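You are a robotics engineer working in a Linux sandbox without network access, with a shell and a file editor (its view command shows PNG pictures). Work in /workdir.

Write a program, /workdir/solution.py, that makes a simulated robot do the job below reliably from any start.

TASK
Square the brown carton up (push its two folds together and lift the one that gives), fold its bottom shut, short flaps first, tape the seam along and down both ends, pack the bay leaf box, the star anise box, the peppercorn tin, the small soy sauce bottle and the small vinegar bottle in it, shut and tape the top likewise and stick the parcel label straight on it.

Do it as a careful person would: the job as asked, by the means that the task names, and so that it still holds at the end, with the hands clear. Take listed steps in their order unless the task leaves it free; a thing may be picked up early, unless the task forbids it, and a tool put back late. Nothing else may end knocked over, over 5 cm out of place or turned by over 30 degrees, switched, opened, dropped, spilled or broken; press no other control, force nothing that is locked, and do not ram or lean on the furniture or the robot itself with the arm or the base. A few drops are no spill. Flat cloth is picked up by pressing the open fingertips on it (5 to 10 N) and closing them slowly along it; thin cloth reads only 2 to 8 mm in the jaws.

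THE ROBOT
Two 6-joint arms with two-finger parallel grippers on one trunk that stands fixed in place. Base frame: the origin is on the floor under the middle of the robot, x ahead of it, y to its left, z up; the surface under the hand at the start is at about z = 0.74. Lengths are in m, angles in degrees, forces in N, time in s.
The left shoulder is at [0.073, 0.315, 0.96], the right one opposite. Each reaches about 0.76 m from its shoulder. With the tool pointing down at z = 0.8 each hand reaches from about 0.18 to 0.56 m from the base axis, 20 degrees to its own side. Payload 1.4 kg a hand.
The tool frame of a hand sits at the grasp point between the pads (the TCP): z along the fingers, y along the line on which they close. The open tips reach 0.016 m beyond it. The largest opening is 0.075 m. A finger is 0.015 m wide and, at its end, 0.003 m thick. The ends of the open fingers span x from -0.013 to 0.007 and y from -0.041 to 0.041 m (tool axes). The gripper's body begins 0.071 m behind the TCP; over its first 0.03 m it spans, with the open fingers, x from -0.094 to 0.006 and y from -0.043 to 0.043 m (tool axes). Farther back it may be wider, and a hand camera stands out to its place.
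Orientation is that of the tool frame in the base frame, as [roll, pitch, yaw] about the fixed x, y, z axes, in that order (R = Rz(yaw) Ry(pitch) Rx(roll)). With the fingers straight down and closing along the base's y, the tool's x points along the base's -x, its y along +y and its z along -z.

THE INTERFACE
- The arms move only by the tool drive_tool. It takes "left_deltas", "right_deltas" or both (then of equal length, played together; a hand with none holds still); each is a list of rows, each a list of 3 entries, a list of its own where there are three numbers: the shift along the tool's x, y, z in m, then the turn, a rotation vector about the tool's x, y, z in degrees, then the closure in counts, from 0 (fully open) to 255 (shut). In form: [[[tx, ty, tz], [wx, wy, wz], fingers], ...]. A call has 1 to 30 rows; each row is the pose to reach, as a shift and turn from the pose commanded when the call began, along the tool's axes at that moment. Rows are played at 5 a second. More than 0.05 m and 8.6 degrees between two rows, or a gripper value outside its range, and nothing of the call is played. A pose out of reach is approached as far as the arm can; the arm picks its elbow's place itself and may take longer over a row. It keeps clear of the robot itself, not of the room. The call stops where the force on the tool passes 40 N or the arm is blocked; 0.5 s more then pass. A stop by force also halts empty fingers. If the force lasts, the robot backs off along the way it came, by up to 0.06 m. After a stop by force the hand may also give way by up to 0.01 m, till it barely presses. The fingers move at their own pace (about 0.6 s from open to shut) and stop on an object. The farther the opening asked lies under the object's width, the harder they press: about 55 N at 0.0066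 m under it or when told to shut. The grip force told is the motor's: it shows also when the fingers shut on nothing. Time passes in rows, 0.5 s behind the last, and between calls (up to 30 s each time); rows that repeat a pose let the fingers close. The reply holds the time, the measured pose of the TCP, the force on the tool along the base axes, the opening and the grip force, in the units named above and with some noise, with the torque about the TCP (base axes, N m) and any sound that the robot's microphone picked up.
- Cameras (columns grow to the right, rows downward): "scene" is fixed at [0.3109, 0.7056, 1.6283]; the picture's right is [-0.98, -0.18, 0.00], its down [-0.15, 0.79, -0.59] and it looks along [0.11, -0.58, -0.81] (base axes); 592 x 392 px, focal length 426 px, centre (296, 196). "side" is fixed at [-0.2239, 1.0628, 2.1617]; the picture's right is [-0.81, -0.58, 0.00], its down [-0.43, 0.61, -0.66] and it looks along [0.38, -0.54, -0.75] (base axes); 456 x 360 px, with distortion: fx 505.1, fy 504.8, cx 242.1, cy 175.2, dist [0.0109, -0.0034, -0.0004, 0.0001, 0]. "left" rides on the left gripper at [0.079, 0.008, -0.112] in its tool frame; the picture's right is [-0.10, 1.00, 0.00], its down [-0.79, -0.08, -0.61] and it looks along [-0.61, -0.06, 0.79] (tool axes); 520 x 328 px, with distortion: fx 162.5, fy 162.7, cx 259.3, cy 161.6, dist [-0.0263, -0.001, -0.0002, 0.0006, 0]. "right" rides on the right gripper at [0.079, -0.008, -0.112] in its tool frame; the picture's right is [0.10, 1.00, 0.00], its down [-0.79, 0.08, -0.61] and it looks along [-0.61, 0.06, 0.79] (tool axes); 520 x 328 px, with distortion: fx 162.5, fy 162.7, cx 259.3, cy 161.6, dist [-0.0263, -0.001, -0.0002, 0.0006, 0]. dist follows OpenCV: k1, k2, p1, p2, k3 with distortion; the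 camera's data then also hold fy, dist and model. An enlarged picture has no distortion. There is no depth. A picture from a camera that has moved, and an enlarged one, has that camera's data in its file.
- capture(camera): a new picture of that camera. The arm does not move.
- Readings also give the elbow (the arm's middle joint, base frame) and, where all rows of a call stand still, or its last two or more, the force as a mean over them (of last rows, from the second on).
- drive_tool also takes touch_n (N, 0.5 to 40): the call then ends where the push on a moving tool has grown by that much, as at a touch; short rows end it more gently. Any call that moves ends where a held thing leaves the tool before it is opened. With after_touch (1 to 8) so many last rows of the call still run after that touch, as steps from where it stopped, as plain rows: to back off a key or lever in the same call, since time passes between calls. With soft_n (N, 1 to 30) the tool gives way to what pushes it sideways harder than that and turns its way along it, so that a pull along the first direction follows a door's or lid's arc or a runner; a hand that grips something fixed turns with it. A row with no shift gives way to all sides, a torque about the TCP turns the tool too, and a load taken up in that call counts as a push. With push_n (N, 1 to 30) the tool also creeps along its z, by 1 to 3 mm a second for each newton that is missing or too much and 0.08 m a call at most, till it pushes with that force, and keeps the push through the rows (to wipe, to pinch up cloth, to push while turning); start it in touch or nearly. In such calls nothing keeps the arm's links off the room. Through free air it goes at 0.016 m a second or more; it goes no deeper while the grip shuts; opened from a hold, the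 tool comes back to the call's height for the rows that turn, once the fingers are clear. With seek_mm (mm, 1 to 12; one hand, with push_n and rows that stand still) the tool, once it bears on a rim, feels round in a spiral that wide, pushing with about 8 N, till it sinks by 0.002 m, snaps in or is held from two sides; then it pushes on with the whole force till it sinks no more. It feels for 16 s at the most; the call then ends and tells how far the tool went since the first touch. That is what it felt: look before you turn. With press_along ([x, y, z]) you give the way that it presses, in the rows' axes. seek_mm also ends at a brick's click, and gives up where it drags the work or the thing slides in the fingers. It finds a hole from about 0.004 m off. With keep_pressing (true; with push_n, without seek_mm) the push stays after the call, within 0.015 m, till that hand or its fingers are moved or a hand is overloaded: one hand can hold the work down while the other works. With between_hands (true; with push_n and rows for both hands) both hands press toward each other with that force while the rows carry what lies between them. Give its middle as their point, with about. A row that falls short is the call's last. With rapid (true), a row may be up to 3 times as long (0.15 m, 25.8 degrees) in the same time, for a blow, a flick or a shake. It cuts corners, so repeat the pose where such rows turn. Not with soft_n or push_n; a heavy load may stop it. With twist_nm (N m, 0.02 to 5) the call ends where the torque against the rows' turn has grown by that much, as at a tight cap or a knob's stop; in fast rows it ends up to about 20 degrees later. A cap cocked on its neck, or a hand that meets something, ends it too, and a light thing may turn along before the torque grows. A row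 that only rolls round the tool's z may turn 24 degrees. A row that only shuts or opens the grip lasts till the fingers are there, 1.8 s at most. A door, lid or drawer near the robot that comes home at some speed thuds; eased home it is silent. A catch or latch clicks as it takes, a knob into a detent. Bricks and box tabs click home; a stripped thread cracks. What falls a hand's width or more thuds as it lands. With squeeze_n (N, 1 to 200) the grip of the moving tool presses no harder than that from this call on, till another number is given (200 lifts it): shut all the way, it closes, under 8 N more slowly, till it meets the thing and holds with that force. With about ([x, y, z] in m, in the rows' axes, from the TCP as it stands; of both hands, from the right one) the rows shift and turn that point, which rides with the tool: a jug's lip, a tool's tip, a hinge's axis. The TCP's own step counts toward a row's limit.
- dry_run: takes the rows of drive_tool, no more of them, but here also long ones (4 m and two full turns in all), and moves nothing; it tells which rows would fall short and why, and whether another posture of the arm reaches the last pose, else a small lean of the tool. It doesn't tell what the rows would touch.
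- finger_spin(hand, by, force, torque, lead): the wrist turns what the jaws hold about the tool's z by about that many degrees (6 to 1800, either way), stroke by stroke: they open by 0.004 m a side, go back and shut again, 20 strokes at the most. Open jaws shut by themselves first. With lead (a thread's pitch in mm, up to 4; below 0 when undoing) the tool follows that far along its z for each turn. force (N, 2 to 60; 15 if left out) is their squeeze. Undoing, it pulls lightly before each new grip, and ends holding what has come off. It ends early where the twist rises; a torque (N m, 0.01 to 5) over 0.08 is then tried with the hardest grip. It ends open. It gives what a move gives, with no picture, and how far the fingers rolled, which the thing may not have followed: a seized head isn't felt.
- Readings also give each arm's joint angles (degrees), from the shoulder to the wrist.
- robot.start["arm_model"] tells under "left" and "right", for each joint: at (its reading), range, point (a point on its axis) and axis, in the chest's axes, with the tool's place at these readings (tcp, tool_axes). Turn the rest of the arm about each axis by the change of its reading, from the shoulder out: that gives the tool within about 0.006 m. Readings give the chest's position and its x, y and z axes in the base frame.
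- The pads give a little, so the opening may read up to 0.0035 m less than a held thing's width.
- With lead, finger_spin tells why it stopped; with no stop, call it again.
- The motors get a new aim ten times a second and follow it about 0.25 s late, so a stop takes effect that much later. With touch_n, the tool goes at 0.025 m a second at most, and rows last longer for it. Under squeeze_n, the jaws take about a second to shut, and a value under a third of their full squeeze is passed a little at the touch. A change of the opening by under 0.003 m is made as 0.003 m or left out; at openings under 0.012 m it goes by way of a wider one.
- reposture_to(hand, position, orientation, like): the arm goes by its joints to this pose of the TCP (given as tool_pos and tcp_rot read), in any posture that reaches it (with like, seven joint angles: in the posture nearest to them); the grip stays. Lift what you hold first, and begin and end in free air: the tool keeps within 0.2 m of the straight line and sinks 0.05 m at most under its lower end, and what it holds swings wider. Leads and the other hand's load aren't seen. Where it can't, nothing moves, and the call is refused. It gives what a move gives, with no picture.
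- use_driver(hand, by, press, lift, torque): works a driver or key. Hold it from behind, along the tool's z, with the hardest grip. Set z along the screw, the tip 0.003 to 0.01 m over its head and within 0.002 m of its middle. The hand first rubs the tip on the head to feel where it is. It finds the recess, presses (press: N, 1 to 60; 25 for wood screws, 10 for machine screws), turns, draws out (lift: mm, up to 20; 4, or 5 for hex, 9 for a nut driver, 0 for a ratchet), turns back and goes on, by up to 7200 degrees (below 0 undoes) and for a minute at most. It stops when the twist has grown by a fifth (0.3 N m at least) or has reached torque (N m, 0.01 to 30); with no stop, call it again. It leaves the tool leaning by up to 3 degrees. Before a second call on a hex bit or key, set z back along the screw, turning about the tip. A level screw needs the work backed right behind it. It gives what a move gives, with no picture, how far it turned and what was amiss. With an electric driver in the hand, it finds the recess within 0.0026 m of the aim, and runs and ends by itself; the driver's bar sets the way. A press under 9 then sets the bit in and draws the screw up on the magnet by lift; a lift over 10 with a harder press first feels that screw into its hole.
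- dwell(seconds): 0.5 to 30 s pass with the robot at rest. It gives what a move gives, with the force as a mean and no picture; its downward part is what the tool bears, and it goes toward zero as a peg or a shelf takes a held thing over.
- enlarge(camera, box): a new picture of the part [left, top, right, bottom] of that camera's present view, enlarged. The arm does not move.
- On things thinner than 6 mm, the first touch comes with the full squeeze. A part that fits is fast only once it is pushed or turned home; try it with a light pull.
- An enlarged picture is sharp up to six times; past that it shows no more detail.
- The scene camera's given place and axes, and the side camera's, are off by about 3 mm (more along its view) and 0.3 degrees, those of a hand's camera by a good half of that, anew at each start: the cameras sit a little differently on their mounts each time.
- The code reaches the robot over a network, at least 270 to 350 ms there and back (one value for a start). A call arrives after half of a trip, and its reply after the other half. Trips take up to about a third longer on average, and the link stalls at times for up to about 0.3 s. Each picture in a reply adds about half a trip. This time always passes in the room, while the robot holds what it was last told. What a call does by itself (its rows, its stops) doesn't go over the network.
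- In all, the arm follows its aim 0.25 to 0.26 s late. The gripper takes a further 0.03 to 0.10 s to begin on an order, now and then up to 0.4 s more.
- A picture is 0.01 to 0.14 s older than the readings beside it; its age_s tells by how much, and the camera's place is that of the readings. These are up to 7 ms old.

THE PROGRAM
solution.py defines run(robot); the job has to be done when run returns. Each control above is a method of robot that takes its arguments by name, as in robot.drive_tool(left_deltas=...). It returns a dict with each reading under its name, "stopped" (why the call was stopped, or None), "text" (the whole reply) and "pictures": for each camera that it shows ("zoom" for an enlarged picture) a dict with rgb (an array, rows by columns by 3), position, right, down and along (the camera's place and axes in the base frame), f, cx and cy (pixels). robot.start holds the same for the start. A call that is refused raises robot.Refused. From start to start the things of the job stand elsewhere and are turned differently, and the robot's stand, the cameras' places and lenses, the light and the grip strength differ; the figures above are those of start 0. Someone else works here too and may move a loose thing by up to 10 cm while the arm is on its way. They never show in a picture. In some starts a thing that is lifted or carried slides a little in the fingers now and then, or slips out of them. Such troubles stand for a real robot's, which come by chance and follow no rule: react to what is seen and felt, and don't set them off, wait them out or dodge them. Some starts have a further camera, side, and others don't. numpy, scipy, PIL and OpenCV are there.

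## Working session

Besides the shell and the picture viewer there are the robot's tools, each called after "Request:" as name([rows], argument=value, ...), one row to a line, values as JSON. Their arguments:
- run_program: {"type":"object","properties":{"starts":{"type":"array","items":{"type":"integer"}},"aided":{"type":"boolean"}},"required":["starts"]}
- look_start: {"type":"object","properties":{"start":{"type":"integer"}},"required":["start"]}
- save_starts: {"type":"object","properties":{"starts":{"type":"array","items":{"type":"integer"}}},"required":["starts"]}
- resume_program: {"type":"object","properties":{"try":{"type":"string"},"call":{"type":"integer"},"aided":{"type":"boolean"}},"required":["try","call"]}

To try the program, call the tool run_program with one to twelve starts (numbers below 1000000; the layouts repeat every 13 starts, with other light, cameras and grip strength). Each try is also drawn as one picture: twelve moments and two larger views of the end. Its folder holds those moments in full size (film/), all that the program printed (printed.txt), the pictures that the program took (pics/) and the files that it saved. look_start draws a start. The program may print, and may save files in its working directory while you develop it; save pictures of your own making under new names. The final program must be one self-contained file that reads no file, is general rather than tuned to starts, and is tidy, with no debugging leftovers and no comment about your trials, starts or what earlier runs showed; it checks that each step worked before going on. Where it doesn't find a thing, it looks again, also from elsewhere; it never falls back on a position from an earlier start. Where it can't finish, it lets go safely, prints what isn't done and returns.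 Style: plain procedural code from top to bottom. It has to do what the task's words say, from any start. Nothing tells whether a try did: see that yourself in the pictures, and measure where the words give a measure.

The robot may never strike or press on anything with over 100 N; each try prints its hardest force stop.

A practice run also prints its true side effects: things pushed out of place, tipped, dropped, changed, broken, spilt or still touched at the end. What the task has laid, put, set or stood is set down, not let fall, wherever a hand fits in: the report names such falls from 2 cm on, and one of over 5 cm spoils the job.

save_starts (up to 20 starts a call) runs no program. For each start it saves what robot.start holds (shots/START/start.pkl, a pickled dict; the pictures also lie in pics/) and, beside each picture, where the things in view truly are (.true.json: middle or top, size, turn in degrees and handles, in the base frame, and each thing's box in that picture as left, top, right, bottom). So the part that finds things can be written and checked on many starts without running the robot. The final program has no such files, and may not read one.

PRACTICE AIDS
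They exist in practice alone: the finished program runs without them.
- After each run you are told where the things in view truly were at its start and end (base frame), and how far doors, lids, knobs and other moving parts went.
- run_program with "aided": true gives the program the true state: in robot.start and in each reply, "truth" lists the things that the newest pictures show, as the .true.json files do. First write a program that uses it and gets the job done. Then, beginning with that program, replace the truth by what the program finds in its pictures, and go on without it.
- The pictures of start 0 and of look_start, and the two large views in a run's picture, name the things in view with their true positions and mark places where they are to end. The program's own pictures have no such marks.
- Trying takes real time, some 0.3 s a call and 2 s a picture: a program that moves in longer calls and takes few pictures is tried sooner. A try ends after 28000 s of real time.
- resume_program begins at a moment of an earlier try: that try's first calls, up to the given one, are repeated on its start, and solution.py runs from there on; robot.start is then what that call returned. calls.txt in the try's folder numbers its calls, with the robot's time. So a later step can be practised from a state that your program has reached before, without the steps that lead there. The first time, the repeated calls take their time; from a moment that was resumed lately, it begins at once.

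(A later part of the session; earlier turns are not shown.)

```bash
cd /workdir; cat new/i_open.py new/k_tape.py new/z_run.py
```

```text
# ---------------------------------------------------------------- squaring the carton up and standing it up

FOLD_AXES = {"left": aim([0.25, -0.25, -1], [0, 1, -0.25]), "right": aim([0.3, 0.65, -1], [0, 1, 0.65])}
OUTSIDE = {"left": 0.132, "right": -0.287}


def beside_fold(hand, y, z):
    return S["things"]["carton"] @ tip_at([S["on fold"], y, z], FOLD_AXES[hand])


def room_at_folds(x):
    S["on fold"] = x
    return min(0.7, *[ease(hand, beside_fold(hand, y, 0.0)[None], room("carton")[1:], spare=0.03, touch=0)[0] for hand, y in OUTSIDE.items()])


def feel_table():
    """Rests the shut fingertips on the table beside both folds, and puts the arms' measure right by it; returns how high the tips read."""
    for _ in range(4):
        S["on fold"] = max((-0.02, 0.0, 0.02, 0.035, -0.035), key=room_at_folds)
        for hand in ("right", "left"):
            travel(hand, beside_fold(hand, OUTSIDE[hand], 0.045), room(), 0.0)
        if look_again("carton"):
            break
    for z in (-0.012, -0.022, -0.032):
        together({hand: [beside_fold(hand, OUTSIDE[hand], z)] for hand in HANDS}, 0.008)
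        if all(tip_of(hand)[2] > TABLE + z + 0.008 for hand in HANDS):
            break
    together({hand: [beside_fold(hand, OUTSIDE[hand], tip_of(hand)[2] - TABLE - 0.006)] for hand in HANDS}, 0.008)
    log("  touched", z, *[mm(tip_height(here(hand)) - TABLE) for hand in HANDS])  #dbg
    solve_flaws(*S["survey"], [(hand, read_pose(hand), TABLE) for hand in HANDS])
    S["told"] = {hand: truly(hand, S["sent"][hand]) for hand in HANDS}
    pictures = [dict(picture, T=camera_pose(picture)) for picture in S["last seen in"]]
    S["things"]["carton"] = search("carton", pictures, S["things"]["carton"][:3, 3], 0.02)[0]
    return {hand: tip_of(hand)[2] - TABLE for hand in HANDS}


def keep_heights(heights, shifts=dict.fromkeys(HANDS, NONE), tries=1):
    """Shifts the hands and brings their fingertips to these heights above the table."""
    for _ in range(tries):
        misses = {hand: TABLE + heights[hand] - tip_of(hand)[2] for hand in HANDS}
        if tries > 1 and max(map(abs, misses.values())) < 0.0005:
            break
        together({hand: [moved(told(hand), shifts[hand] + misses[hand] * UP)] for hand in HANDS}, 0.005)


def fold_arc(R, angle):
    """The right tool, which met the flat carton's fold at R, where that fold is when the walls have opened by an angle."""
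    C = S["things"]["carton"]
    shift = 0.15 * (1 - cos(angle)) * C[:3, 1] + (0.15 * sin(angle) - 0.017 * min(angle / 90, 1)) * UP
    return pose(R[:3, 3] + shift, rot(C[:3, 0], 0.3 * min(angle, 70)) @ R[:3, :3])


def break_fold(ground, height, force):
    """Pushes the folds together, the right one at a height, and lifts that one; tells how it went and where both tools met the folds."""
    across, heights = S["things"]["carton"][:3, 1], {"left": ground["left"] - 0.0005, "right": ground["right"] + height}
    together({"left": [beside_fold("left", 0.128, heights["left"])], "right": [beside_fold("right", -0.28, heights["right"])]}, 0.008)
    keep_heights(heights, tries=6)
    for _ in range(4):
        keep_heights(heights, {"left": -0.006 * across, "right": 0.008 * across})
    keep_heights(heights, tries=5)
    L, R = here("left"), here("right")

    def span():
        return np.linalg.norm(tip_of("left") - tip_of("right"))

    def squeeze(angle, push):
        together({"left": [pushing("left", L, -0.85 * push * across - 2 * UP)], "right": [pushing("right", fold_arc(R, angle), push * (across - 0.05 * UP))]}, 0.008)
        log("  squeeze", angle, push, mm(tip_of("right") - apply(R, TIP)), mm(tip_of("left") - apply(L, TIP)), "span", mm(span()), truth_line())  #dbg

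    log("  at folds", *[mm(apply(inv(S["things"]["carton"]), tip_of(hand))) for hand in HANDS], "want", mm(heights["right"]), "span", mm(span()))  #dbg
    squeeze(0, 7)
    flat = span()
    outcome = "over" if flat < 0.354 else None
    for angle, push in ((7, 12), (10, force), (22, 0.8 * force), (34, 8)):
        if outcome is None:
            squeeze(angle, push)
            outcome = "over" if flat - span() > 0.01 + angle / 2000 else None
    if outcome is None and flat - span() > 0.0065:
        return "open", L, R
    R = moved(R, 0.02 * UP * (outcome == "over"))
    together({"left": [pushing("left", L, -4 * across - 2 * UP)], "right": [pushing("right", R, 3 * across)]}, 0.008)
    together({"left": [L, beside_fold("left", OUTSIDE["left"], 0.02)], "right": [R, beside_fold("right", OUTSIDE["right"], 0.025)]}, 0.008)
    return outcome, L, R


def lean_over(L, R):
    """Opens the walls on and leans them far over the other way, until their creases keep them square.

    The left hand leans out of their way, off the table, where it would stick; the carton slides to the right as far as that hand needs room."""
    C = S["things"]["carton"]
    ahead, across = C[:3, 0], C[:3, 1]
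    way_back = 0.003 * np.arange(11)[:, None] * (across + 1.5 * UP)

    def left(slide, lean, up=0.008):
        return tip_at(apply(L, TIP) - slide * across + up * UP, rot(ahead, -lean) @ L[:3, :3])

    def right(slide, angle):
        return moved(fold_arc(R, angle), -slide * across), max(3, 8 - angle / 20) * rot(ahead, -24) @ across

    blocks = room("carton")[1:]
    slide = max(np.arange(0, 0.13, 0.01), key=lambda s: min(0.7, *ease("left", moved(left(s, 40, 0), way_back), blocks, spare=0.04, touch=0)) - s)
    play({"right": [pushing("right", *right(0, angle)) for angle in np.linspace(37, 56, 7)]})
    steps = [(s, 0) for s in np.linspace(0, slide, math.ceil(slide / 0.025) + 1)] + [(slide, lean) for lean in (13, 27, 40)]
    for s, lean in steps:
        S["trim"]["right"] = NONE
        miss = servo({"left": effort(left(s, lean), -4 * across), "right": effort(*right(s, 56))})
        log("  slide", mm(s), lean, mm(miss["left"]), mm(miss["right"]), truth_line())  #dbg
    servo({"left": effort(left(slide, 40, 0), -4 * across - 3 * UP)})
    play({"right": [pushing("right", *right(slide, angle)) for angle in np.linspace(59, 122, 20)]})
    log("  over", mm(slide), mm(tip_of("right") - apply(right(slide, 122)[0], TIP)), mm(tip_of("left") - apply(left(slide, 40, 0), TIP)), truth_line("over"))  #dbg
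    S["things"]["carton"] = tipped((tip_of("left") - S["on fold"] * ahead - 0.113 * across)[:2], yaw_of(C), 0)
    S["upper"], S["lower"] = dict(OPEN), dict(OPEN)
    for _ in range(4):
        wait(30)
    play({"right": [moved(fold_arc(R, a), -slide * across) for a in range(115, 50, -6)], "left": list(moved(here("left"), way_back))})


def square_up():
    if not S["upper"]:
        ground, height, force = feel_table(), 0.0085, 18
        for _ in range(12):
            outcome, L, R = break_fold(ground, height, force)
            if outcome == "open":
                break
            height, force = (height - 0.0014, force) if outcome == "over" else (height + 0.0009, 21)
            look_again("carton")
        else:
            raise Trouble("the carton does not open")
        lean_over(L, R)
    find_carton()
    log("  square", truth_line("square"))  #dbg
    if abs(S["shear"]) > 22:
        raise Trouble("the carton does not stay square")


def long_flap_grips(names, slants, deep):
    """Ways to pinch the open carton's long flaps with the hand clear of the other flaps, as arguments for flap_grip."""
    own = hand_balls(0.045)
    options = itertools.product(names, [0], np.arange(-0.06, 0.07, 0.02), slants, (1, -1), [deep])
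    return [option for option in options if (gaps(apply(flap_grip(*option), own[:, :3]), carton_blocks(pose(), OPEN, SHUT, option[:1])) - own[:, 3]).min() > 0.02]


def room_for(B, grips, blocks):
    """The room that each hand has for each of some grips on the carton at B."""
    return np.array([np.minimum(*[ease(hand, T, blocks, (), 0.045) for T in (B @ grips, backed(B @ grips, 0.06))]) for hand in HANDS])


def landings(height, grips):
    """Places from which the standing carton can be slid on, and the room that the hands have there for some grips."""
    W, score, _ = good_places(SLIDING_NEEDS, height, np.arange(-15, 46, 15), 0.04)
    score = np.minimum(score, [between_arms(T) for T in W])
    W = W[score > min(0.7, score.max() - 0.1)]
    return W, np.array([room_for(T, grips, room("carton")) for T in W])


def best_tipping(B, first, W, there, flaws, way_of):
    """The room, the hand, the grip's number and the landing for tipping the carton up from B; way_of gives the tool's poses for a landing and a grip."""
    score, blocks, choices = np.minimum(there, first), room("carton"), []
    flaws = flaws + 0.4 * np.linalg.norm(W[:, :2, 3] - B[:2, 3], axis=1)[:, None, None]
    for w, h, k in zip(*np.unravel_index(np.argsort(flaws - np.minimum(score, 0.8), None)[:60:3], score.shape)):
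        least = min(score[w, h, k], ease(HANDS[h], way_of(W[w], k), blocks).min())
        choices.append((min(least, 0.8) - flaws[w, 0, k], least, HANDS[h], k, W[w]))
    return max(choices, key=lambda choice: choice[0])[1:]


def hooking(B, W, option, tilt, tips):
    """Poses of a tool that comes at the lying carton's highest flap with a tilt, lifts it until the two are in line, and tips the carton up to W."""
    yaw, path = math.degrees(math.atan2(-B[1, 2], -B[0, 2])), []
    for tip in tips:
        pivot, share = B[:2, 3] - B[:2, 2] * (ON_FLAPS * (1 - cos(tip)) + ON_SIDE * sin(tip)), ramp(tip, tilt, 90)
        share = share * share * (3 - 2 * share)
        carton = tipped(pivot + share * (W[:2, 3] - pivot), yaw + share * (yaw_of(W) - yaw), tip, 0.012 * min(1, 5 * share))
        path.append(carton @ flap_grip(*option, max(tilt - tip, 0)))


def stand_up():
    """Hooks the lying carton's highest flap and stands the carton on the flaps of its other end."""
    options = [(option, tilt) for option in long_flap_grips(["far"], range(-60, 61, 15), 0.014) for tilt in (20, 30, 40)]
    flaws = np.array([tilt / 150 + 2 * abs(option[2]) + abs(option[3]) / 400 for option, tilt in options])
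    W, there = landings(ON_FLAPS, np.array([flap_grip(*option) for option, _ in options]))
    for _ in range(5):
        B = S["things"]["carton"]
        first = room_for(B, np.array([flap_grip(*option, tilt) for option, tilt in options]), room("far"))
        score, hand, k, landing = best_tipping(B, first, W, there, flaws, lambda T, k: hooking(B, T, *options[k], (30, 45, 60, 75, 90)))
        option, tilt = options[k]
        log("  stand-up", hand, np.round(option[2:], 2), tilt, mm(landing[:2, 3]), round(yaw_of(landing)), round(score, 2))  #dbg
        rest(OTHER[hand])
        travel(hand, backed(B @ flap_grip(*option, tilt), 0.06), room(), 0.05)
        if find_carton():
            break
    B = S["things"]["carton"]
    settle(hand, backed(B @ flap_grip(*option, tilt), 0.06))
    go(hand, told(hand) @ pose([0, 0, 0.06]), step=0.012)
    log("  at flap", mm(tip_of(hand) - apply(B @ flap_grip(*option, tilt), TIP)), truth_line("at flap"))  #dbg
    for tip in range(10, tilt + 1, 10):
        S["opening"][hand] = 0.012 + 0.04 * sin(tilt - tip) / cos(tilt - tip)
        go(hand, *hooking(B, landing, option, tilt, (tip - 5, tip)), step=0.012)
    jaws(hand, 0.0, squeeze_n=20)
    log("  hooked", width(hand), truth_line("hooked"))  #dbg
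    if not 0.0015 < width(hand) < 0.006:
        raise Trouble("the carton's flap was missed")
    expect(landing, OPEN, OPEN)
    play({hand: list(hooking(B, landing, option, tilt, np.linspace(tilt, 90, 22)[1:]))})
    go(hand, moved(told(hand), -0.014 * UP), step=0.004)
    let_flaps_go([hand], 0.03)
    log("  stood", truth_line("stood"))  #dbg


def stand_on_flaps():
    if not stands():
        stand_up()
        find_carton()
    if not stands():
        raise Trouble("the carton has fallen back")


# ---------------------------------------------------------------- taping a seam

TAPE_DOWN = 0.058
GUN_WAY = [(-END - 0.035, TOP - TAPE_DOWN, 86), (-END - ROLLER_RADIUS, TOP + 0.02, 86), (0.0, TOP + ROLLER_RADIUS, 75),
           (0.07, TOP + ROLLER_RADIUS, 40), (END + ROLLER_RADIUS, TOP, 40), (END + ROLLER_RADIUS, TOP - TAPE_DOWN, 64), (END + ROLLER_RADIUS, TOP - TAPE_DOWN, 40)]
STEADIES = np.array([tip_at([x, y, TOP], leaning(way, tilt, roll)) for x in (0.035, 0.048, 0.06) for y in (0.05, 0.01, -0.03) for way in (-120, -150)
                     for tilt in (38, 48) for roll in range(-180, 180, 30)])


def on_roof(above):
    """The left hand, in the carton's frame, with a fingertip on each long flap."""
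    return tip_at([0, 0.08, TOP + above], aim([0, -sin(47), -cos(47)], X))


def gun_outline(B, *stop):
    T = B @ rolling(*stop) @ WORKING
    return np.vstack([outline("right", T), carried(B @ rolling(*stop), GUN_BALLS)])


def steadying(B):
    """The left hand's pose for holding the carton down beside the seam while the gun is at its left end, and the room it has."""
    balls = np.vstack([gun_outline(B, *stop) for stop in GUN_WAY[3:]])
    blocks = room("carton", "gun") + carton_blocks(B, SHUT, SHUT)
    score = np.min([ease("left", T, blocks, balls) for T in (B @ STEADIES, moved(B @ STEADIES, 0.04 * UP))], 0)
    k = (np.minimum(score, 0.65) + 0.2 * score + STEADIES[:, :2, 3] @ [-8, 2]).argmax()
    return STEADIES[k], score[k]


def taping_place(height):
    load = carried(inv(WORKING), GUN_BALLS)
    needs = [("right", rolling(*stop) @ WORKING, 0.022, load) for stop in GUN_WAY[::-1]]
    needs += [("left", T, 0.045, None) for T in (on_roof(0), on_roof(0.09), backed(corner_grip("near", 46, S["slant"]), 0.038))]
    needs += [(hand, pose(PIVOT + 0.035 * SIDE[hand] * X) @ nips(hand)[0][::2], WIDE, None) for hand in HANDS]

    def between_hands(B):
        first = ease("left", B @ on_roof(0)[None], (), np.vstack([gun_outline(B, *stop) for stop in GUN_WAY[:3]]), 0.045)[0]
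        log("     ", B[:2, 3], round(yaw_of(B)), first.round(2), steadying(B)[1].round(2)) if S.get("verbose") else None  #dbg
        return min(first, steadying(B)[1])

    return best_place(needs, height, np.arange(35, 71, 5), between_hands, leftmost=0.0)[0]


def press_roof():
    """Presses both long flaps shut with the left hand, and keeps them so."""
    for _ in range(4):
        travel("left", S["things"]["carton"] @ on_roof(0.095), room(), WIDE)
        stayed = find_carton(["left"])
        distance, angle = apart(S["things"]["carton"], S["taping place"])
        if S["upper"] != SHUT and (distance > 0.025 or angle > 9):
            drag("near", pinch_long_flap("near"), S["taping place"])
        elif stayed:
            break
    B = S["things"]["carton"]
    go("left", B @ on_roof(0.065), step=0.015)
    for above, force, S["opening"]["left"] in ((0.055, 0, WIDE), (0.04, 2, WIDE), (0.03, 7, 0.065), (0.02, 10, 0.05), (0.01, 12, 0.04), (0, 15, 0.034), (0, 15, 0.034)):
        miss = servo({"left": effort(B @ on_roof(above), -force * UP, free=UP * (above == 0))})["left"]
    log("  roof", mm(miss), truth_line("roof"))  #dbg
    if abs(miss[2]) > 0.012:
        raise Trouble("the long flaps do not lie flat")
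    expect(B, SHUT, S["lower"])


def roll_to(y, z, slope, way, force):
    """Takes the gun's roller to y and z over the seam, pushing along a way; returns the y and z where it has got to."""
    B = S["things"]["carton"]
    G, way = B @ rolling(y, z, slope), B[:3, :3] @ way
    T = G @ WORKING
    moment = np.cross(apply(G, ROLLER) - T[:3, 3], force * way)
    S["trim"]["right"] = S["trim"]["right"] - way * (way @ S["trim"]["right"])
    miss = servo({"right": effort(T, force * way, moment, way, apply(inv(WORKING), ROLLER))}, 0.012)["right"] @ B[:3, :3]
    log("  roll", mm([y, z]), round(slope), round(force, 1), "at", mm(miss + [0, y, z]), "trim", mm(S["trim"]["right"] @ B[:3, :3]), true_roller(), said())  #dbg
    if np.linalg.norm(miss) > 0.075:
        raise Trouble("the tape gun has lost the carton")
    return np.array([y, z]) + miss[1:]


def working_grip():
    if gun_room(S["things"]["gun"], WORKING[None])[0] < 0.15:
        park_gun()
    return WORKING


def lay_strip():
    """Lays one strip of tape up the carton's right end, along the seam and down its left end."""
    take_gun(working_grip)
    press_roof()
    B, low, rim, level = S["things"]["carton"], TOP - TAPE_DOWN, END + ROLLER_RADIUS, TOP + ROLLER_RADIUS
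    travel("right", B @ rolling(*GUN_WAY[0]) @ WORKING, room())
    for y in (-rim - 0.02, -rim - 0.008):
        roll_to(y, low, 86, NONE, 0)
    for force in (2, 5, 5):
        wall = roll_to(-rim, low, 86, Y, force)[0]
    for z in np.arange(low + 0.01, TOP + 0.04, 0.01):
        y = roll_to(wall, z, 86, Y, np.interp(z, [TOP - 0.03, TOP], [5, 3]))[0]
        if y > wall + 0.012:
            break
    for y in np.linspace(y, 0.0, 6):
        roll_to(y, level, np.interp(y, [-0.1, -0.03], [86, 75]), -UP, 5)
    truth_line("half")  #dbg
    go("left", here("left"), backed(here("left"), 0.1), step=0.015)
    travel("left", rest_pose("left"), room(), 0.0)
    for y in np.linspace(0.0, 0.07, 5)[1:]:
        top = roll_to(y, level, np.interp(y, [0, 0.07], [75, 40]), -UP, 5)[1]
    hold = B @ steadying(B)[0]
    travel("left", moved(hold, 0.04 * UP), room())
    for above, force in ((0.015, 0), (0, 6), (0, 16)):
        servo({"left": effort(moved(hold, above * UP), -force * UP, free=UP * (above == 0))})
    for y in np.arange(0.085, rim + 0.04, 0.008):
        wall, z = roll_to(y, top, 40, -UP, 3.5)
        if z < top - 0.008:
            break
    else:
        raise Trouble("the tape gun does not get over the carton's edge")
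    truth_line("edge")  #dbg
    for z in np.linspace(z, top - level + low, 6):
        wall = max(roll_to(wall, z, 40, -Y, 4.5)[0], rim - 0.025)
    truth_line("down")  #dbg
    for slope in (48, 56, 64):
        roll_to(wall, z, slope, -Y, 4.5)
    truth_line("cut")  #dbg
    roll_to(wall + 0.02, z, 50, NONE, 0)
    go("left", here("left"), backed(here("left"), 0.08), step=0.015)
    rest("left")
    go("right", B @ rolling(wall + 0.03, TOP + 0.07, 50) @ WORKING, step=0.015)
    lay_gun(S["held"]["right"]["place"])


def tape_seam():
    lay_strip()
    B = S["things"]["carton"]
    travel("right", lookout("right", apply(B, [0, -END, 0.03]), -B[:3, 1]), room())
    find_carton()
    pictures = glance(S["things"]["carton"][:3, 3])
    for picture in pictures: keep("taped", picture["rgb"])  #dbg
    if S["upper"] != SHUT or bare_spots(pictures) > 1:
        raise Trouble("the tape does not lie all along the seam")


# ---------------------------------------------------------------- the job

STEPS = [
    ("look at the table", survey),
    ("lay the tape gun ready", park_gun),
    ("square the carton up", square_up),
    ("stand the carton on its top flaps", stand_on_flaps),
    ("fold its bottom flaps", lambda: fold_flaps(ON_FLAPS)),
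    ("tape its bottom", tape_seam),
    ("turn it over", turn_over),
    ("pack the goods", pack),
    ("fold its top flaps", lambda: fold_flaps(ON_BOTTOM)),
    ("tape its top", tape_seam),
    ("move it off the tape gun's place", shift_carton),
    ("lay the label on it", lambda: lay_label(take_label())),
    ("press the label on", press_label),
    ("put the tape gun back", return_gun),
]


def note_loss(hand):
    """Where a hand has lost what it held, that is to be sought below it; what has fallen into the open carton is packed."""
    held = S["held"][hand]
    if held and abs(width(hand) - held["width"]) > 0.006:
        empty(hand)
        T = here(hand) @ inv(held["grip"])
        inside = held["name"] in GOODS and (np.abs(apply(inv(S["things"]["carton"]), T[:3, 3]))[:2] < HALF[:2]).all()
        if not inside:
            S["things"][held["name"]] = placed(*T[:2, 3], held["place"][2, 3], yaw_of(T))
            S["dropped"].add(held["name"])


def let_go():
    """Ends all pushing, takes the hands out of the work and puts back what they still hold."""
    wait(1)
    for hand in HANDS:
        note_loss(hand)
    for hand in sorted(HANDS, key=lambda hand: S["held"][hand] is not None):
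        with contextlib.suppress(Trouble, S["robot"].Refused):
            go(hand, here(hand))
            if not S["held"][hand]:
                empty(hand)
                jaws(hand, min(width(hand) + 0.012, WIDE))
            if apart(here(hand), rest_pose(hand))[0] > 0.03:
                play({hand: way_out(hand, told(hand), room())})
            if S["held"][hand]:
                (lay_gun if hand == "right" else stand_good)(S["held"][hand]["place"])
            rest(hand)


def attempt(what, step):
    """Tries a step a few times, each time from how things are found to be; tells whether it was done."""
    for tries in range(4):
        try:
            if tries and S.get("upper"):
                find_carton()
            step()
            return True
        except (Trouble, S["robot"].Refused) as trouble:
            print(f"Could not {what}: {trouble}.")
            if failed(trouble, tries): return False  #dbg
            if "edges" in S:
                let_go()
    return False


def run(robot):
    begin(robot)
    for n, (what, step) in enumerate(STEPS):
        if skip(n):  #dbg
            continue  #dbg
        if not attempt(what, step):
            print("Not done: " + "; ".join(what for what, _ in STEPS[n:]) + ".")
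            return
        checkpoint(n)  #dbg
    print("The carton is packed, taped and labelled.")
```

```bash
cd /workdir; cat new/j_flaps.py new/l_turn.py
```

```text
# ---------------------------------------------------------------- folding the flaps

SHORT_GRIPS = {hand: flap_grip(hand, 0, 0, -30 * SIDE[hand], SIDE[hand], 0.015) for hand in HANDS}
SLIDING_NEEDS = [(hand, T, 0.045, None) for hand in HANDS for T in (SHORT_GRIPS[hand], backed(SHORT_GRIPS[hand], 0.06))]
PAD_GAP = 0.04


def pad_pose(hand, angle, off=0.001):
    """The tool, in the carton's frame, with the pad of its outer finger on the short flap of its side."""
    s = SIDE[hand]
    lean = np.interp(angle, [95, 145], [22, 8]) if hand == "left" else 34
    R = aim([0.13, -s * sin(lean), -cos(lean)], Y)
    place = apply(flap_frame(hand, angle), [-0.028 * s, CARD + off, np.interp(angle, [90, 140], [0.053, 0.043])])
    return tip_at(place, R, TIP + s * PAD_GAP / 2 * Y)


def corner_grip(name, angle, slant):
    """The left hand, in the carton's frame, pinching a long flap at its left corner."""
    s = 1 if name == "near" else -1
    return flap_grip(name, angle, 0.092 * s, slant * s, -s, 0.02)


def between_arms(B):
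    """The room between the arms when they pinch the short flaps of the carton at B."""
    return min(ease("left", backed(B @ SHORT_GRIPS["left"], back)[None], (), outline("right", backed(B @ SHORT_GRIPS["right"], back)), 0.045)[0] for back in (0, 0.06))


def good_places(needs, height, yaws, step, avoid=(), leftmost=0.21):
    """Places for the standing carton that leave room for tool poses in its frame, each as (hand, pose or a choice of poses, opening, load).

    Returns them with the least and the mean of that room."""
    near, blocks = S["edges"][0] - 0.04 * (height == ON_BOTTOM), room("carton")
    B = flat_poses(lattice((0.34, -0.16), (0.55, leftmost), step, yaws), TABLE + height)
    rim = np.vstack([np.linspace([s * 0.08, -0.115, 0], [s * 0.08, 0.115, 0], 7) for s in (-1, 0, 1)]) + (0.012 - height) * UP
    rim = B[:, None, :3, 3] + rim @ B[:, :3, :3].transpose(0, 2, 1)
    score = np.minimum((rim[..., 0].min(1) - near) / 0.025, np.minimum(gaps(rim, blocks[1:] + list(avoid)).min(1) / 0.04, 1))
    total = score.copy()
    for hand, T, opening, load in needs:
        B, score, total = (v[score >= min(0.15, score.max())] for v in (B, score, total))
        own = np.max([ease(hand, B @ one, blocks, (), opening, load) for one in T.reshape(-1, 4, 4)], 0)
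        score, total = np.minimum(score, own), total + own
    return B, score, total / (1 + len(needs))


def best_place(needs, height, yaws, further=None, step=0.0125, **limits):
    """The best of the good places and the room it leaves; the best few are also judged by the function further."""
    B, score, mean = good_places(needs, height, yaws, step, **limits)
    if further:
        numbers = np.column_stack([B[:, :2, 3], [6 * yaw_of(T) for T in B], np.arange(len(B))])
        few = [int(pick[3]) for pick in peaks(numbers, score + mean / 2, min(36, len(B)), 0.02)]
        B, score, mean = B[few], np.minimum(score[few], [further(T) for T in B[few]]), mean[few]
    k = (score + mean / 2).argmax()
    log("  place", B[k, :2, 3], round(yaw_of(B[k])), "score", score[k].round(2)) if sys._getframe(1).f_code.co_name != "end_place" else None  #dbg
    return B[k], score[k]


def folding_needs(slant):
    needs = [(hand, T, PAD_GAP, None) for hand in HANDS for T in (SHORT_GRIPS[hand], backed(SHORT_GRIPS[hand], 0.055), pad_pose(hand, 0), pad_pose(hand, 98))]
    needs += [("left", corner_grip(name, angle, slant), 0.004, None) for name in ("far", "near") for angle in (78, 0, 45)]
    return needs + [("left", pad_pose("left", 150), PAD_GAP, None), ("left", backed(corner_grip("near", 0, slant), 0.05), 0.04, None)]


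def folding_place(height):
    places = {slant: best_place(folding_needs(slant), height, np.arange(-10, 46, 5)) for slant in (80, 70)}
    S["slant"] = max(places, key=lambda slant: places[slant][1] + slant / 100)
    return places[S["slant"]][0]


def pinch(grips, squeeze):
    """Grips flaps of the standing carton, given for each hand as the tool's pose in the carton's frame."""
    for _ in range(5):
        for hand, grip in grips.items():
            T = backed(S["things"]["carton"] @ grip, 0.06)
            if len(grips) > 1 and hand == "left" and ease(hand, T[None], (), other_arm(hand), 0.045, spare=0.05)[0] < ease(hand, T[None], ())[0]:
                rest("right")
            travel(hand, T, room(), 0.045)
        if not find_carton(grips):
            continue
        goals = {hand: S["things"]["carton"] @ grip for hand, grip in grips.items()}
        together({hand: [backed(T, 0.045), backed(T, 0.004)] for hand, T in goals.items()}, 0.012)
        for hand, T in goals.items():
            settle(hand, T, 4)
        S["opening"].update(dict.fromkeys(grips, 0.0))
        play({hand: [told(hand)] * 2 for hand in grips}, squeeze_n=squeeze)
        log("  pinch", *[(hand, width(hand), mm(tip_of(hand) - apply(T, TIP))) for hand, T in goals.items()], truth_line())  #dbg
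        if all(0.0015 < width(hand) < 0.006 for hand in grips):
            return
        let_flaps_go(grips, 0.045)
    raise Trouble("a flap of the carton could not be gripped")


def let_flaps_go(hands, opening, back=0.06):
    S["opening"].update(dict.fromkeys(hands, opening))
    play({hand: [told(hand)] * 2 for hand in hands})
    together({hand: [backed(told(hand), back)] for hand in hands}, 0.015)


def slide_to(W):
    """Pinches both short flaps, which squares the open carton, and slides it to W."""
    pinch(SHORT_GRIPS, 30)
    for T in line(S["things"]["carton"], W, 0.02, 5.0) + [W]:
        servo({hand: effort(T @ SHORT_GRIPS[hand], -1.5 * UP, free=UP) for hand in HANDS})
    S["things"]["carton"] = W
    log("  placed", mm(W[:3, 3]), round(yaw_of(W)), truth_line("placed"))  #dbg


def push_short_flap(hand, angles, held):
    """Folds the short flap that a hand pinches with the pad of its outer finger, while the other hand holds the carton at the pose held."""
    B = S["things"]["carton"]
    jaws(hand, PAD_GAP)
    go(hand, B @ pad_pose(hand, 0, 0.019), step=0.012)
    S["trim"][hand] = NONE
    for angle in angles:
        force = -np.interp(angle, [0, 12, 40, 75, 100, 140], [0, 1.5, 6.5, 6.5, 5, 5.5]) * (B @ flap_frame(hand, angle))[:3, 1]
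        misses = servo({hand: effort(B @ pad_pose(hand, angle), force), OTHER[hand]: effort(held, -2 * UP - force * (X + Y), free=UP)})
        if angle in (48, angles[-1]): log("  push", hand, angle, *[mm(m) for m in misses.values()], truth_line())  #dbg
    S["upper"][hand] = 90


def pinch_long_flap(name):
    """Pinches a long flap at its left corner; returns the tool's pose in that flap's frame."""
    grip = corner_grip(name, S["upper"][name], S["slant"])
    pinch({"left": grip}, 55)
    B, F = S["things"]["carton"], flap_frame(name, S["upper"][name])
    miss = (B @ F)[:3, :3].T @ (here("left")[:3, 3] - (B @ grip)[:3, 3])
    S["things"]["carton"] = moved(B, miss[1] * (B @ F)[:3, 1] * (X + Y))
    return moved(inv(F) @ grip, miss * (X + UP))


def drag(name, grip, W):
    """Slides the carton to W by the long flap that the left hand pinches, and lets that go."""
    play({"left": [T @ flap_frame(name, S["upper"][name]) @ grip for T in line(S["things"]["carton"], W, 0.008, 2.5)]})
    S["things"]["carton"] = W
    let_flaps_go(["left"], 0.025, 0.038)
    go("left", moved(told("left"), 0.045 * UP), step=0.015)


def roll_long_flap(name, grip, angles, most=0):
    """Turns the long flap that the left hand pinches through angles, pressing the carton down; most is how far it has been bent before."""
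    path = []
    for angle in angles:
        most, F = max(most, angle), S["things"]["carton"] @ flap_frame(name, angle)
        moment = max(0, min(0.4, 0.015 * most) - 0.0125 * (most - angle))
        path.append(pushing("left", F @ grip, -18 * moment * UP, F[:3, 0] * moment * (1 - 18 * grip[2, 3] * sin(angle))))
    play({"left": path})
    log("  roll", name, angle, mm(here("left")[:3, 3] - (F @ grip)[:3, 3]), rotvec((F @ grip)[:3, :3].T @ here("left")[:3, :3]).round(), truth_line())  #dbg
    S["upper"][name] = angle


def crease_long_flap(name, grip, start):
    roll_long_flap(name, grip, np.arange(start, 81, 2.5))
    wait(10)
    roll_long_flap(name, grip, np.arange(76, 45, -3), 80)


def fold_left_flap(W):
    """Squares the carton at W and bends its left short flap so far that it stays flat; the right hand keeps hold of the other."""
    slide_to(W)
    push_short_flap("left", (0, 12, 24, 36, 48, 62, 76, 90, 105, 120, 134, 146, 150), W @ SHORT_GRIPS["right"])
    wait(12)
    together({"left": [W @ pad_pose("left", angle) for angle in (120, 95, 70)] + [backed(W @ pad_pose("left", 70), 0.06)],
              "right": [W @ SHORT_GRIPS["right"]]}, 0.015)


def fold_right_flap():
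    """Holds the right short flap down until the far flap is over it, and creases that one."""
    grip = pinch_long_flap("far")
    push_short_flap("right", (0, 12, 24, 36, 48, 62, 76, 90, 100), S["things"]["carton"] @ flap_frame("far", 0) @ grip)
    roll_long_flap("far", grip, np.arange(2.5, 46, 2.5))
    go("right", backed(told("right"), 0.09), step=0.015)
    rest("right")
    crease_long_flap("far", grip, 47.5)
    let_flaps_go(["left"], 0.025)


def fold_flaps(height):
    """Folds the standing carton's upper short flaps in and creases the long ones, which stay half shut, and takes it to where it is taped."""
    W = folding_place(height)
    S["taping place"] = taping_place(height)
    if not S["upper"]["left"]:
        fold_left_flap(W)
    elif not S["upper"]["right"]:
        pinch({"right": SHORT_GRIPS["right"]}, 30)
    if not S["upper"]["right"]:
        fold_right_flap()
    grip = pinch_long_flap("near")
    crease_long_flap("near", grip, S["upper"]["near"] + 2.5)
    drag("near", grip, S["taping place"])
    log("  folded", truth_line("folded"))  #dbg


# ---------------------------------------------------------------- turning the carton over

PIVOT, HEEL = np.array([0.0, 0.078, HALF[2] - 0.018]), np.array([0.0, 0.003 - HALF[1], -ON_FLAPS])
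REACH = np.linalg.norm(PIVOT - HEEL)
ON_END = pose([0, 0, END - ON_FLAPS], rot(X, 90))
END_GRIPS = np.array([flap_grip(*option) for option in long_flap_grips(("far", "near"), range(-40, 41, 10), 0.02)])


def nips(hand):
    """Tool poses, in a level frame on the axis that the carton swings about, with a corner of the lower pad on a long wall and the other finger above it."""
    s, poses, corners = SIDE[hand], [], []
    for skew, tilt, roll in itertools.product((-45, -30, -15, 15, 30, 45), (50, 60, 70), (-105, -90, -75, 75, 90, 105)):
        R = leaning(90 + 90 * s + skew, tilt, roll)
        if WIDE * abs(R[2, 1]) > 0.056 and abs(R[0, 0]) > 0.24:
            corners.append(TIP + [-0.01 * s * np.sign(R[0, 0]), -WIDE / 2 * np.sign(R[2, 1]), 0])
            poses.append(tip_at(s * ON_SIDE * X, R, corners[-1]))
    return np.array(poses), np.array(corners)


def swing(B, then):
    """The way of that level frame, for a carton that stands at B and is to lie on its end where it would stand at then."""
    first, heel = B @ pose(PIVOT), apply(then @ ON_END, HEEL) * (X + Y) + TABLE * UP
    arc = [pose(heel + REACH * (cos(a) * UP - sin(a) * then[:3, 1]), then[:3, :3]) for a in np.linspace(0, math.degrees(math.acos((PIVOT[1] + END - 0.004) / REACH)), 7)]
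    top = moved(first, (TABLE + REACH + 0.012 - first[2, 3]) * UP)
    return [first] + line(first, top, 0.02) + line(top, moved(arc[0], 0.012 * UP), 0.03, 8.0) + arc[1:]


def upturned(B):
    return B @ pose(NONE, rot(X, 180))


def tumble(B, W, n):
    """Poses of the carton, just clear of the table, from lying on an end to standing at W."""
    corners = np.array(list(itertools.product([0], [-END, END], [-ON_BOTTOM, ON_FLAPS])))
    path = []
    for s in np.linspace(0, 1, n):
        R = rot(UP, s * wrap(yaw_of(W) - yaw_of(B))) @ B[:3, :3] @ rot(X, 90 * s)
        path.append(pose([*(B[:2, 3] + s * (W[:2, 3] - B[:2, 3])), TABLE + 0.015 - (corners @ R[2]).min()], R))
    return path


def end_grip(B, W, there):
    """The room, the hand, the number of its grip and the landing for standing the carton up from its end."""
    flaws = 2 * np.abs(END_GRIPS[:, 1, 3]) - 0.2 * np.abs(END_GRIPS[:, 2, 2])
    return best_tipping(B, room_for(B, END_GRIPS, room("carton")), W, there, flaws, lambda T, k: np.array(tumble(B, T, 13)) @ END_GRIPS[k])


def nip_options(B):
    """For each hand the nips that it has room for on the carton standing at B: their poses, their corners and that room."""
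    blocks, options = room("carton"), {}
    for hand in HANDS:
        poses, corners = nips(hand)
        score = np.min([ease(hand, B @ pose(PIVOT + shift) @ poses, blocks, (), WIDE) for shift in (0.035 * SIDE[hand] * X, NONE, 0.1 * UP)], 0)
        options[hand] = [v[score > min(0.5, score.max() - 0.1)] for v in (poses, corners, score)]
    return options


def nip_scores(options, way):
    blocks = room("carton")
    return {hand: np.min([first] + [ease(hand, T @ poses, blocks, (), WIDE) for T in way[::-3][:4] + [way[-1] @ pose(0.035 * SIDE[hand] * X)]], 0)
            for hand, (poses, _, first) in options.items()}


def carry(goal, way_of):
    """Nips the standing carton high up between two pads, takes it along way_of(where it stands, the place that goal chooses) and returns that place."""
    for _ in range(4):
        B = S["things"]["carton"]
        options = nip_options(B)
        then = goal(B, options)
        grips = {hand: [v[score.argmax()] for v in options[hand][:2]] for hand, score in nip_scores(options, way_of(B, then)).items()}
        log("  nip room", [score.max().round(2) for score in nip_scores(options, way_of(B, then)).values()])  #dbg
        for hand, (T, _) in grips.items():
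            travel(hand, B @ pose(PIVOT + 0.035 * SIDE[hand] * X + 0.01 * UP) @ T, room(), WIDE)
        if find_carton():
            break
    way = way_of(S["things"]["carton"], then)

    def nip(F, force, off=0.0):
        out = {hand: SIDE[hand] * F[:3, 0] for hand in HANDS}
        misses = servo({hand: effort(moved(F @ T, off * out[hand]), -force * out[hand], np.cross(F[:3, :3] @ T[:3, :3] @ corner, -force * out[hand]), out[hand] * (force > 0), corner)
                        for hand, (T, corner) in grips.items()}, 0.012)
        if max(np.abs(m).max() for m in misses.values()) > 0.012: log("  nip", mm(F[:3, 3]), force, *[mm(m @ F[:3, :3]) for m in misses.values()])  #dbg

    for force, off in ((0, 0.02), (0, 0.01), (0, 0.006), (3, 0), (8, 0)):
        nip(way[0], force, off)
    for F in way[1:]:
        nip(F, 8)
    for force, off in ((3, 0), (0, 0.01), (0, 0.035)):
        nip(way[-1], force, off)
    return then


def end_place(B, options, W, there):
    """Where the carton that stands at B is best laid on its end."""
    def further(then):
        score, _, _, landing = end_grip(upturned(then @ ON_END), W, there)
        fuss = np.add(apart(B, then), apart(then, landing)) @ [0.25, 0.0008]
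        return min(*[score.max() for score in nip_scores(options, swing(B, then)).values()], score, 0.75) - fuss

    needs, places = [(hand, inv(B) @ swing(B, B)[-1] @ options[hand][0], WIDE, None) for hand in HANDS], []
    for hand, score in zip(HANDS, there.max(0)):
        ends = backed(upturned(ON_END) @ END_GRIPS[score > min(0.7, score.max() - 0.05)][::3], 0.06)
        places.append(best_place([(hand, ends, 0.045, None)] + needs, ON_FLAPS, np.arange(30, 131, 10), further, 0.025))
    log("  end place", round(max(place[1] for place in places), 2))  #dbg
    return max(places, key=lambda place: place[1])[0]


def lay_on_end(W, there):
    """Lifts the carton so that it swings between the two pads, and lowers it onto its right end."""
    then = carry(lambda B, options: end_place(B, options, W, there), swing)
    S["things"]["carton"] = then
    expect(upturned(then @ ON_END), OPEN, SHUT)
    find_carton()
    if stands():
        raise Trouble("the carton has not swung onto its end")


def stand_from_end(W, there):
    """Pinches a long flap of the carton that lies on its end, and stands it on its bottom."""
    score, hand, k, landing = end_grip(S["things"]["carton"], W, there)
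    log("  end grip", hand, round(score, 2), mm(END_GRIPS[k, :3, 3]), END_GRIPS[k, :3, 2], mm(landing[:2, 3]), round(yaw_of(landing)))  #dbg
    rest(OTHER[hand])
    pinch({hand: END_GRIPS[k]}, 55)
    way = tumble(S["things"]["carton"], landing, 25)
    expect(landing, OPEN, SHUT)
    play({hand: [T @ END_GRIPS[k] for T in way]})
    go(hand, moved(landing @ END_GRIPS[k], -0.003 * UP), step=0.004)
    let_flaps_go([hand], 0.03)
    find_carton()
    log("  stood", truth_line("stood"))  #dbg
    if not stands():
        raise Trouble("the carton has fallen back")


def turn_over():
    W, there = landings(ON_BOTTOM, END_GRIPS)
    if S["upper"] == SHUT:
        lay_on_end(W, there)
    if not stands():
        stand_from_end(W, there)
    slide_to(packing_place())
    let_flaps_go(HANDS, 0.03)
```

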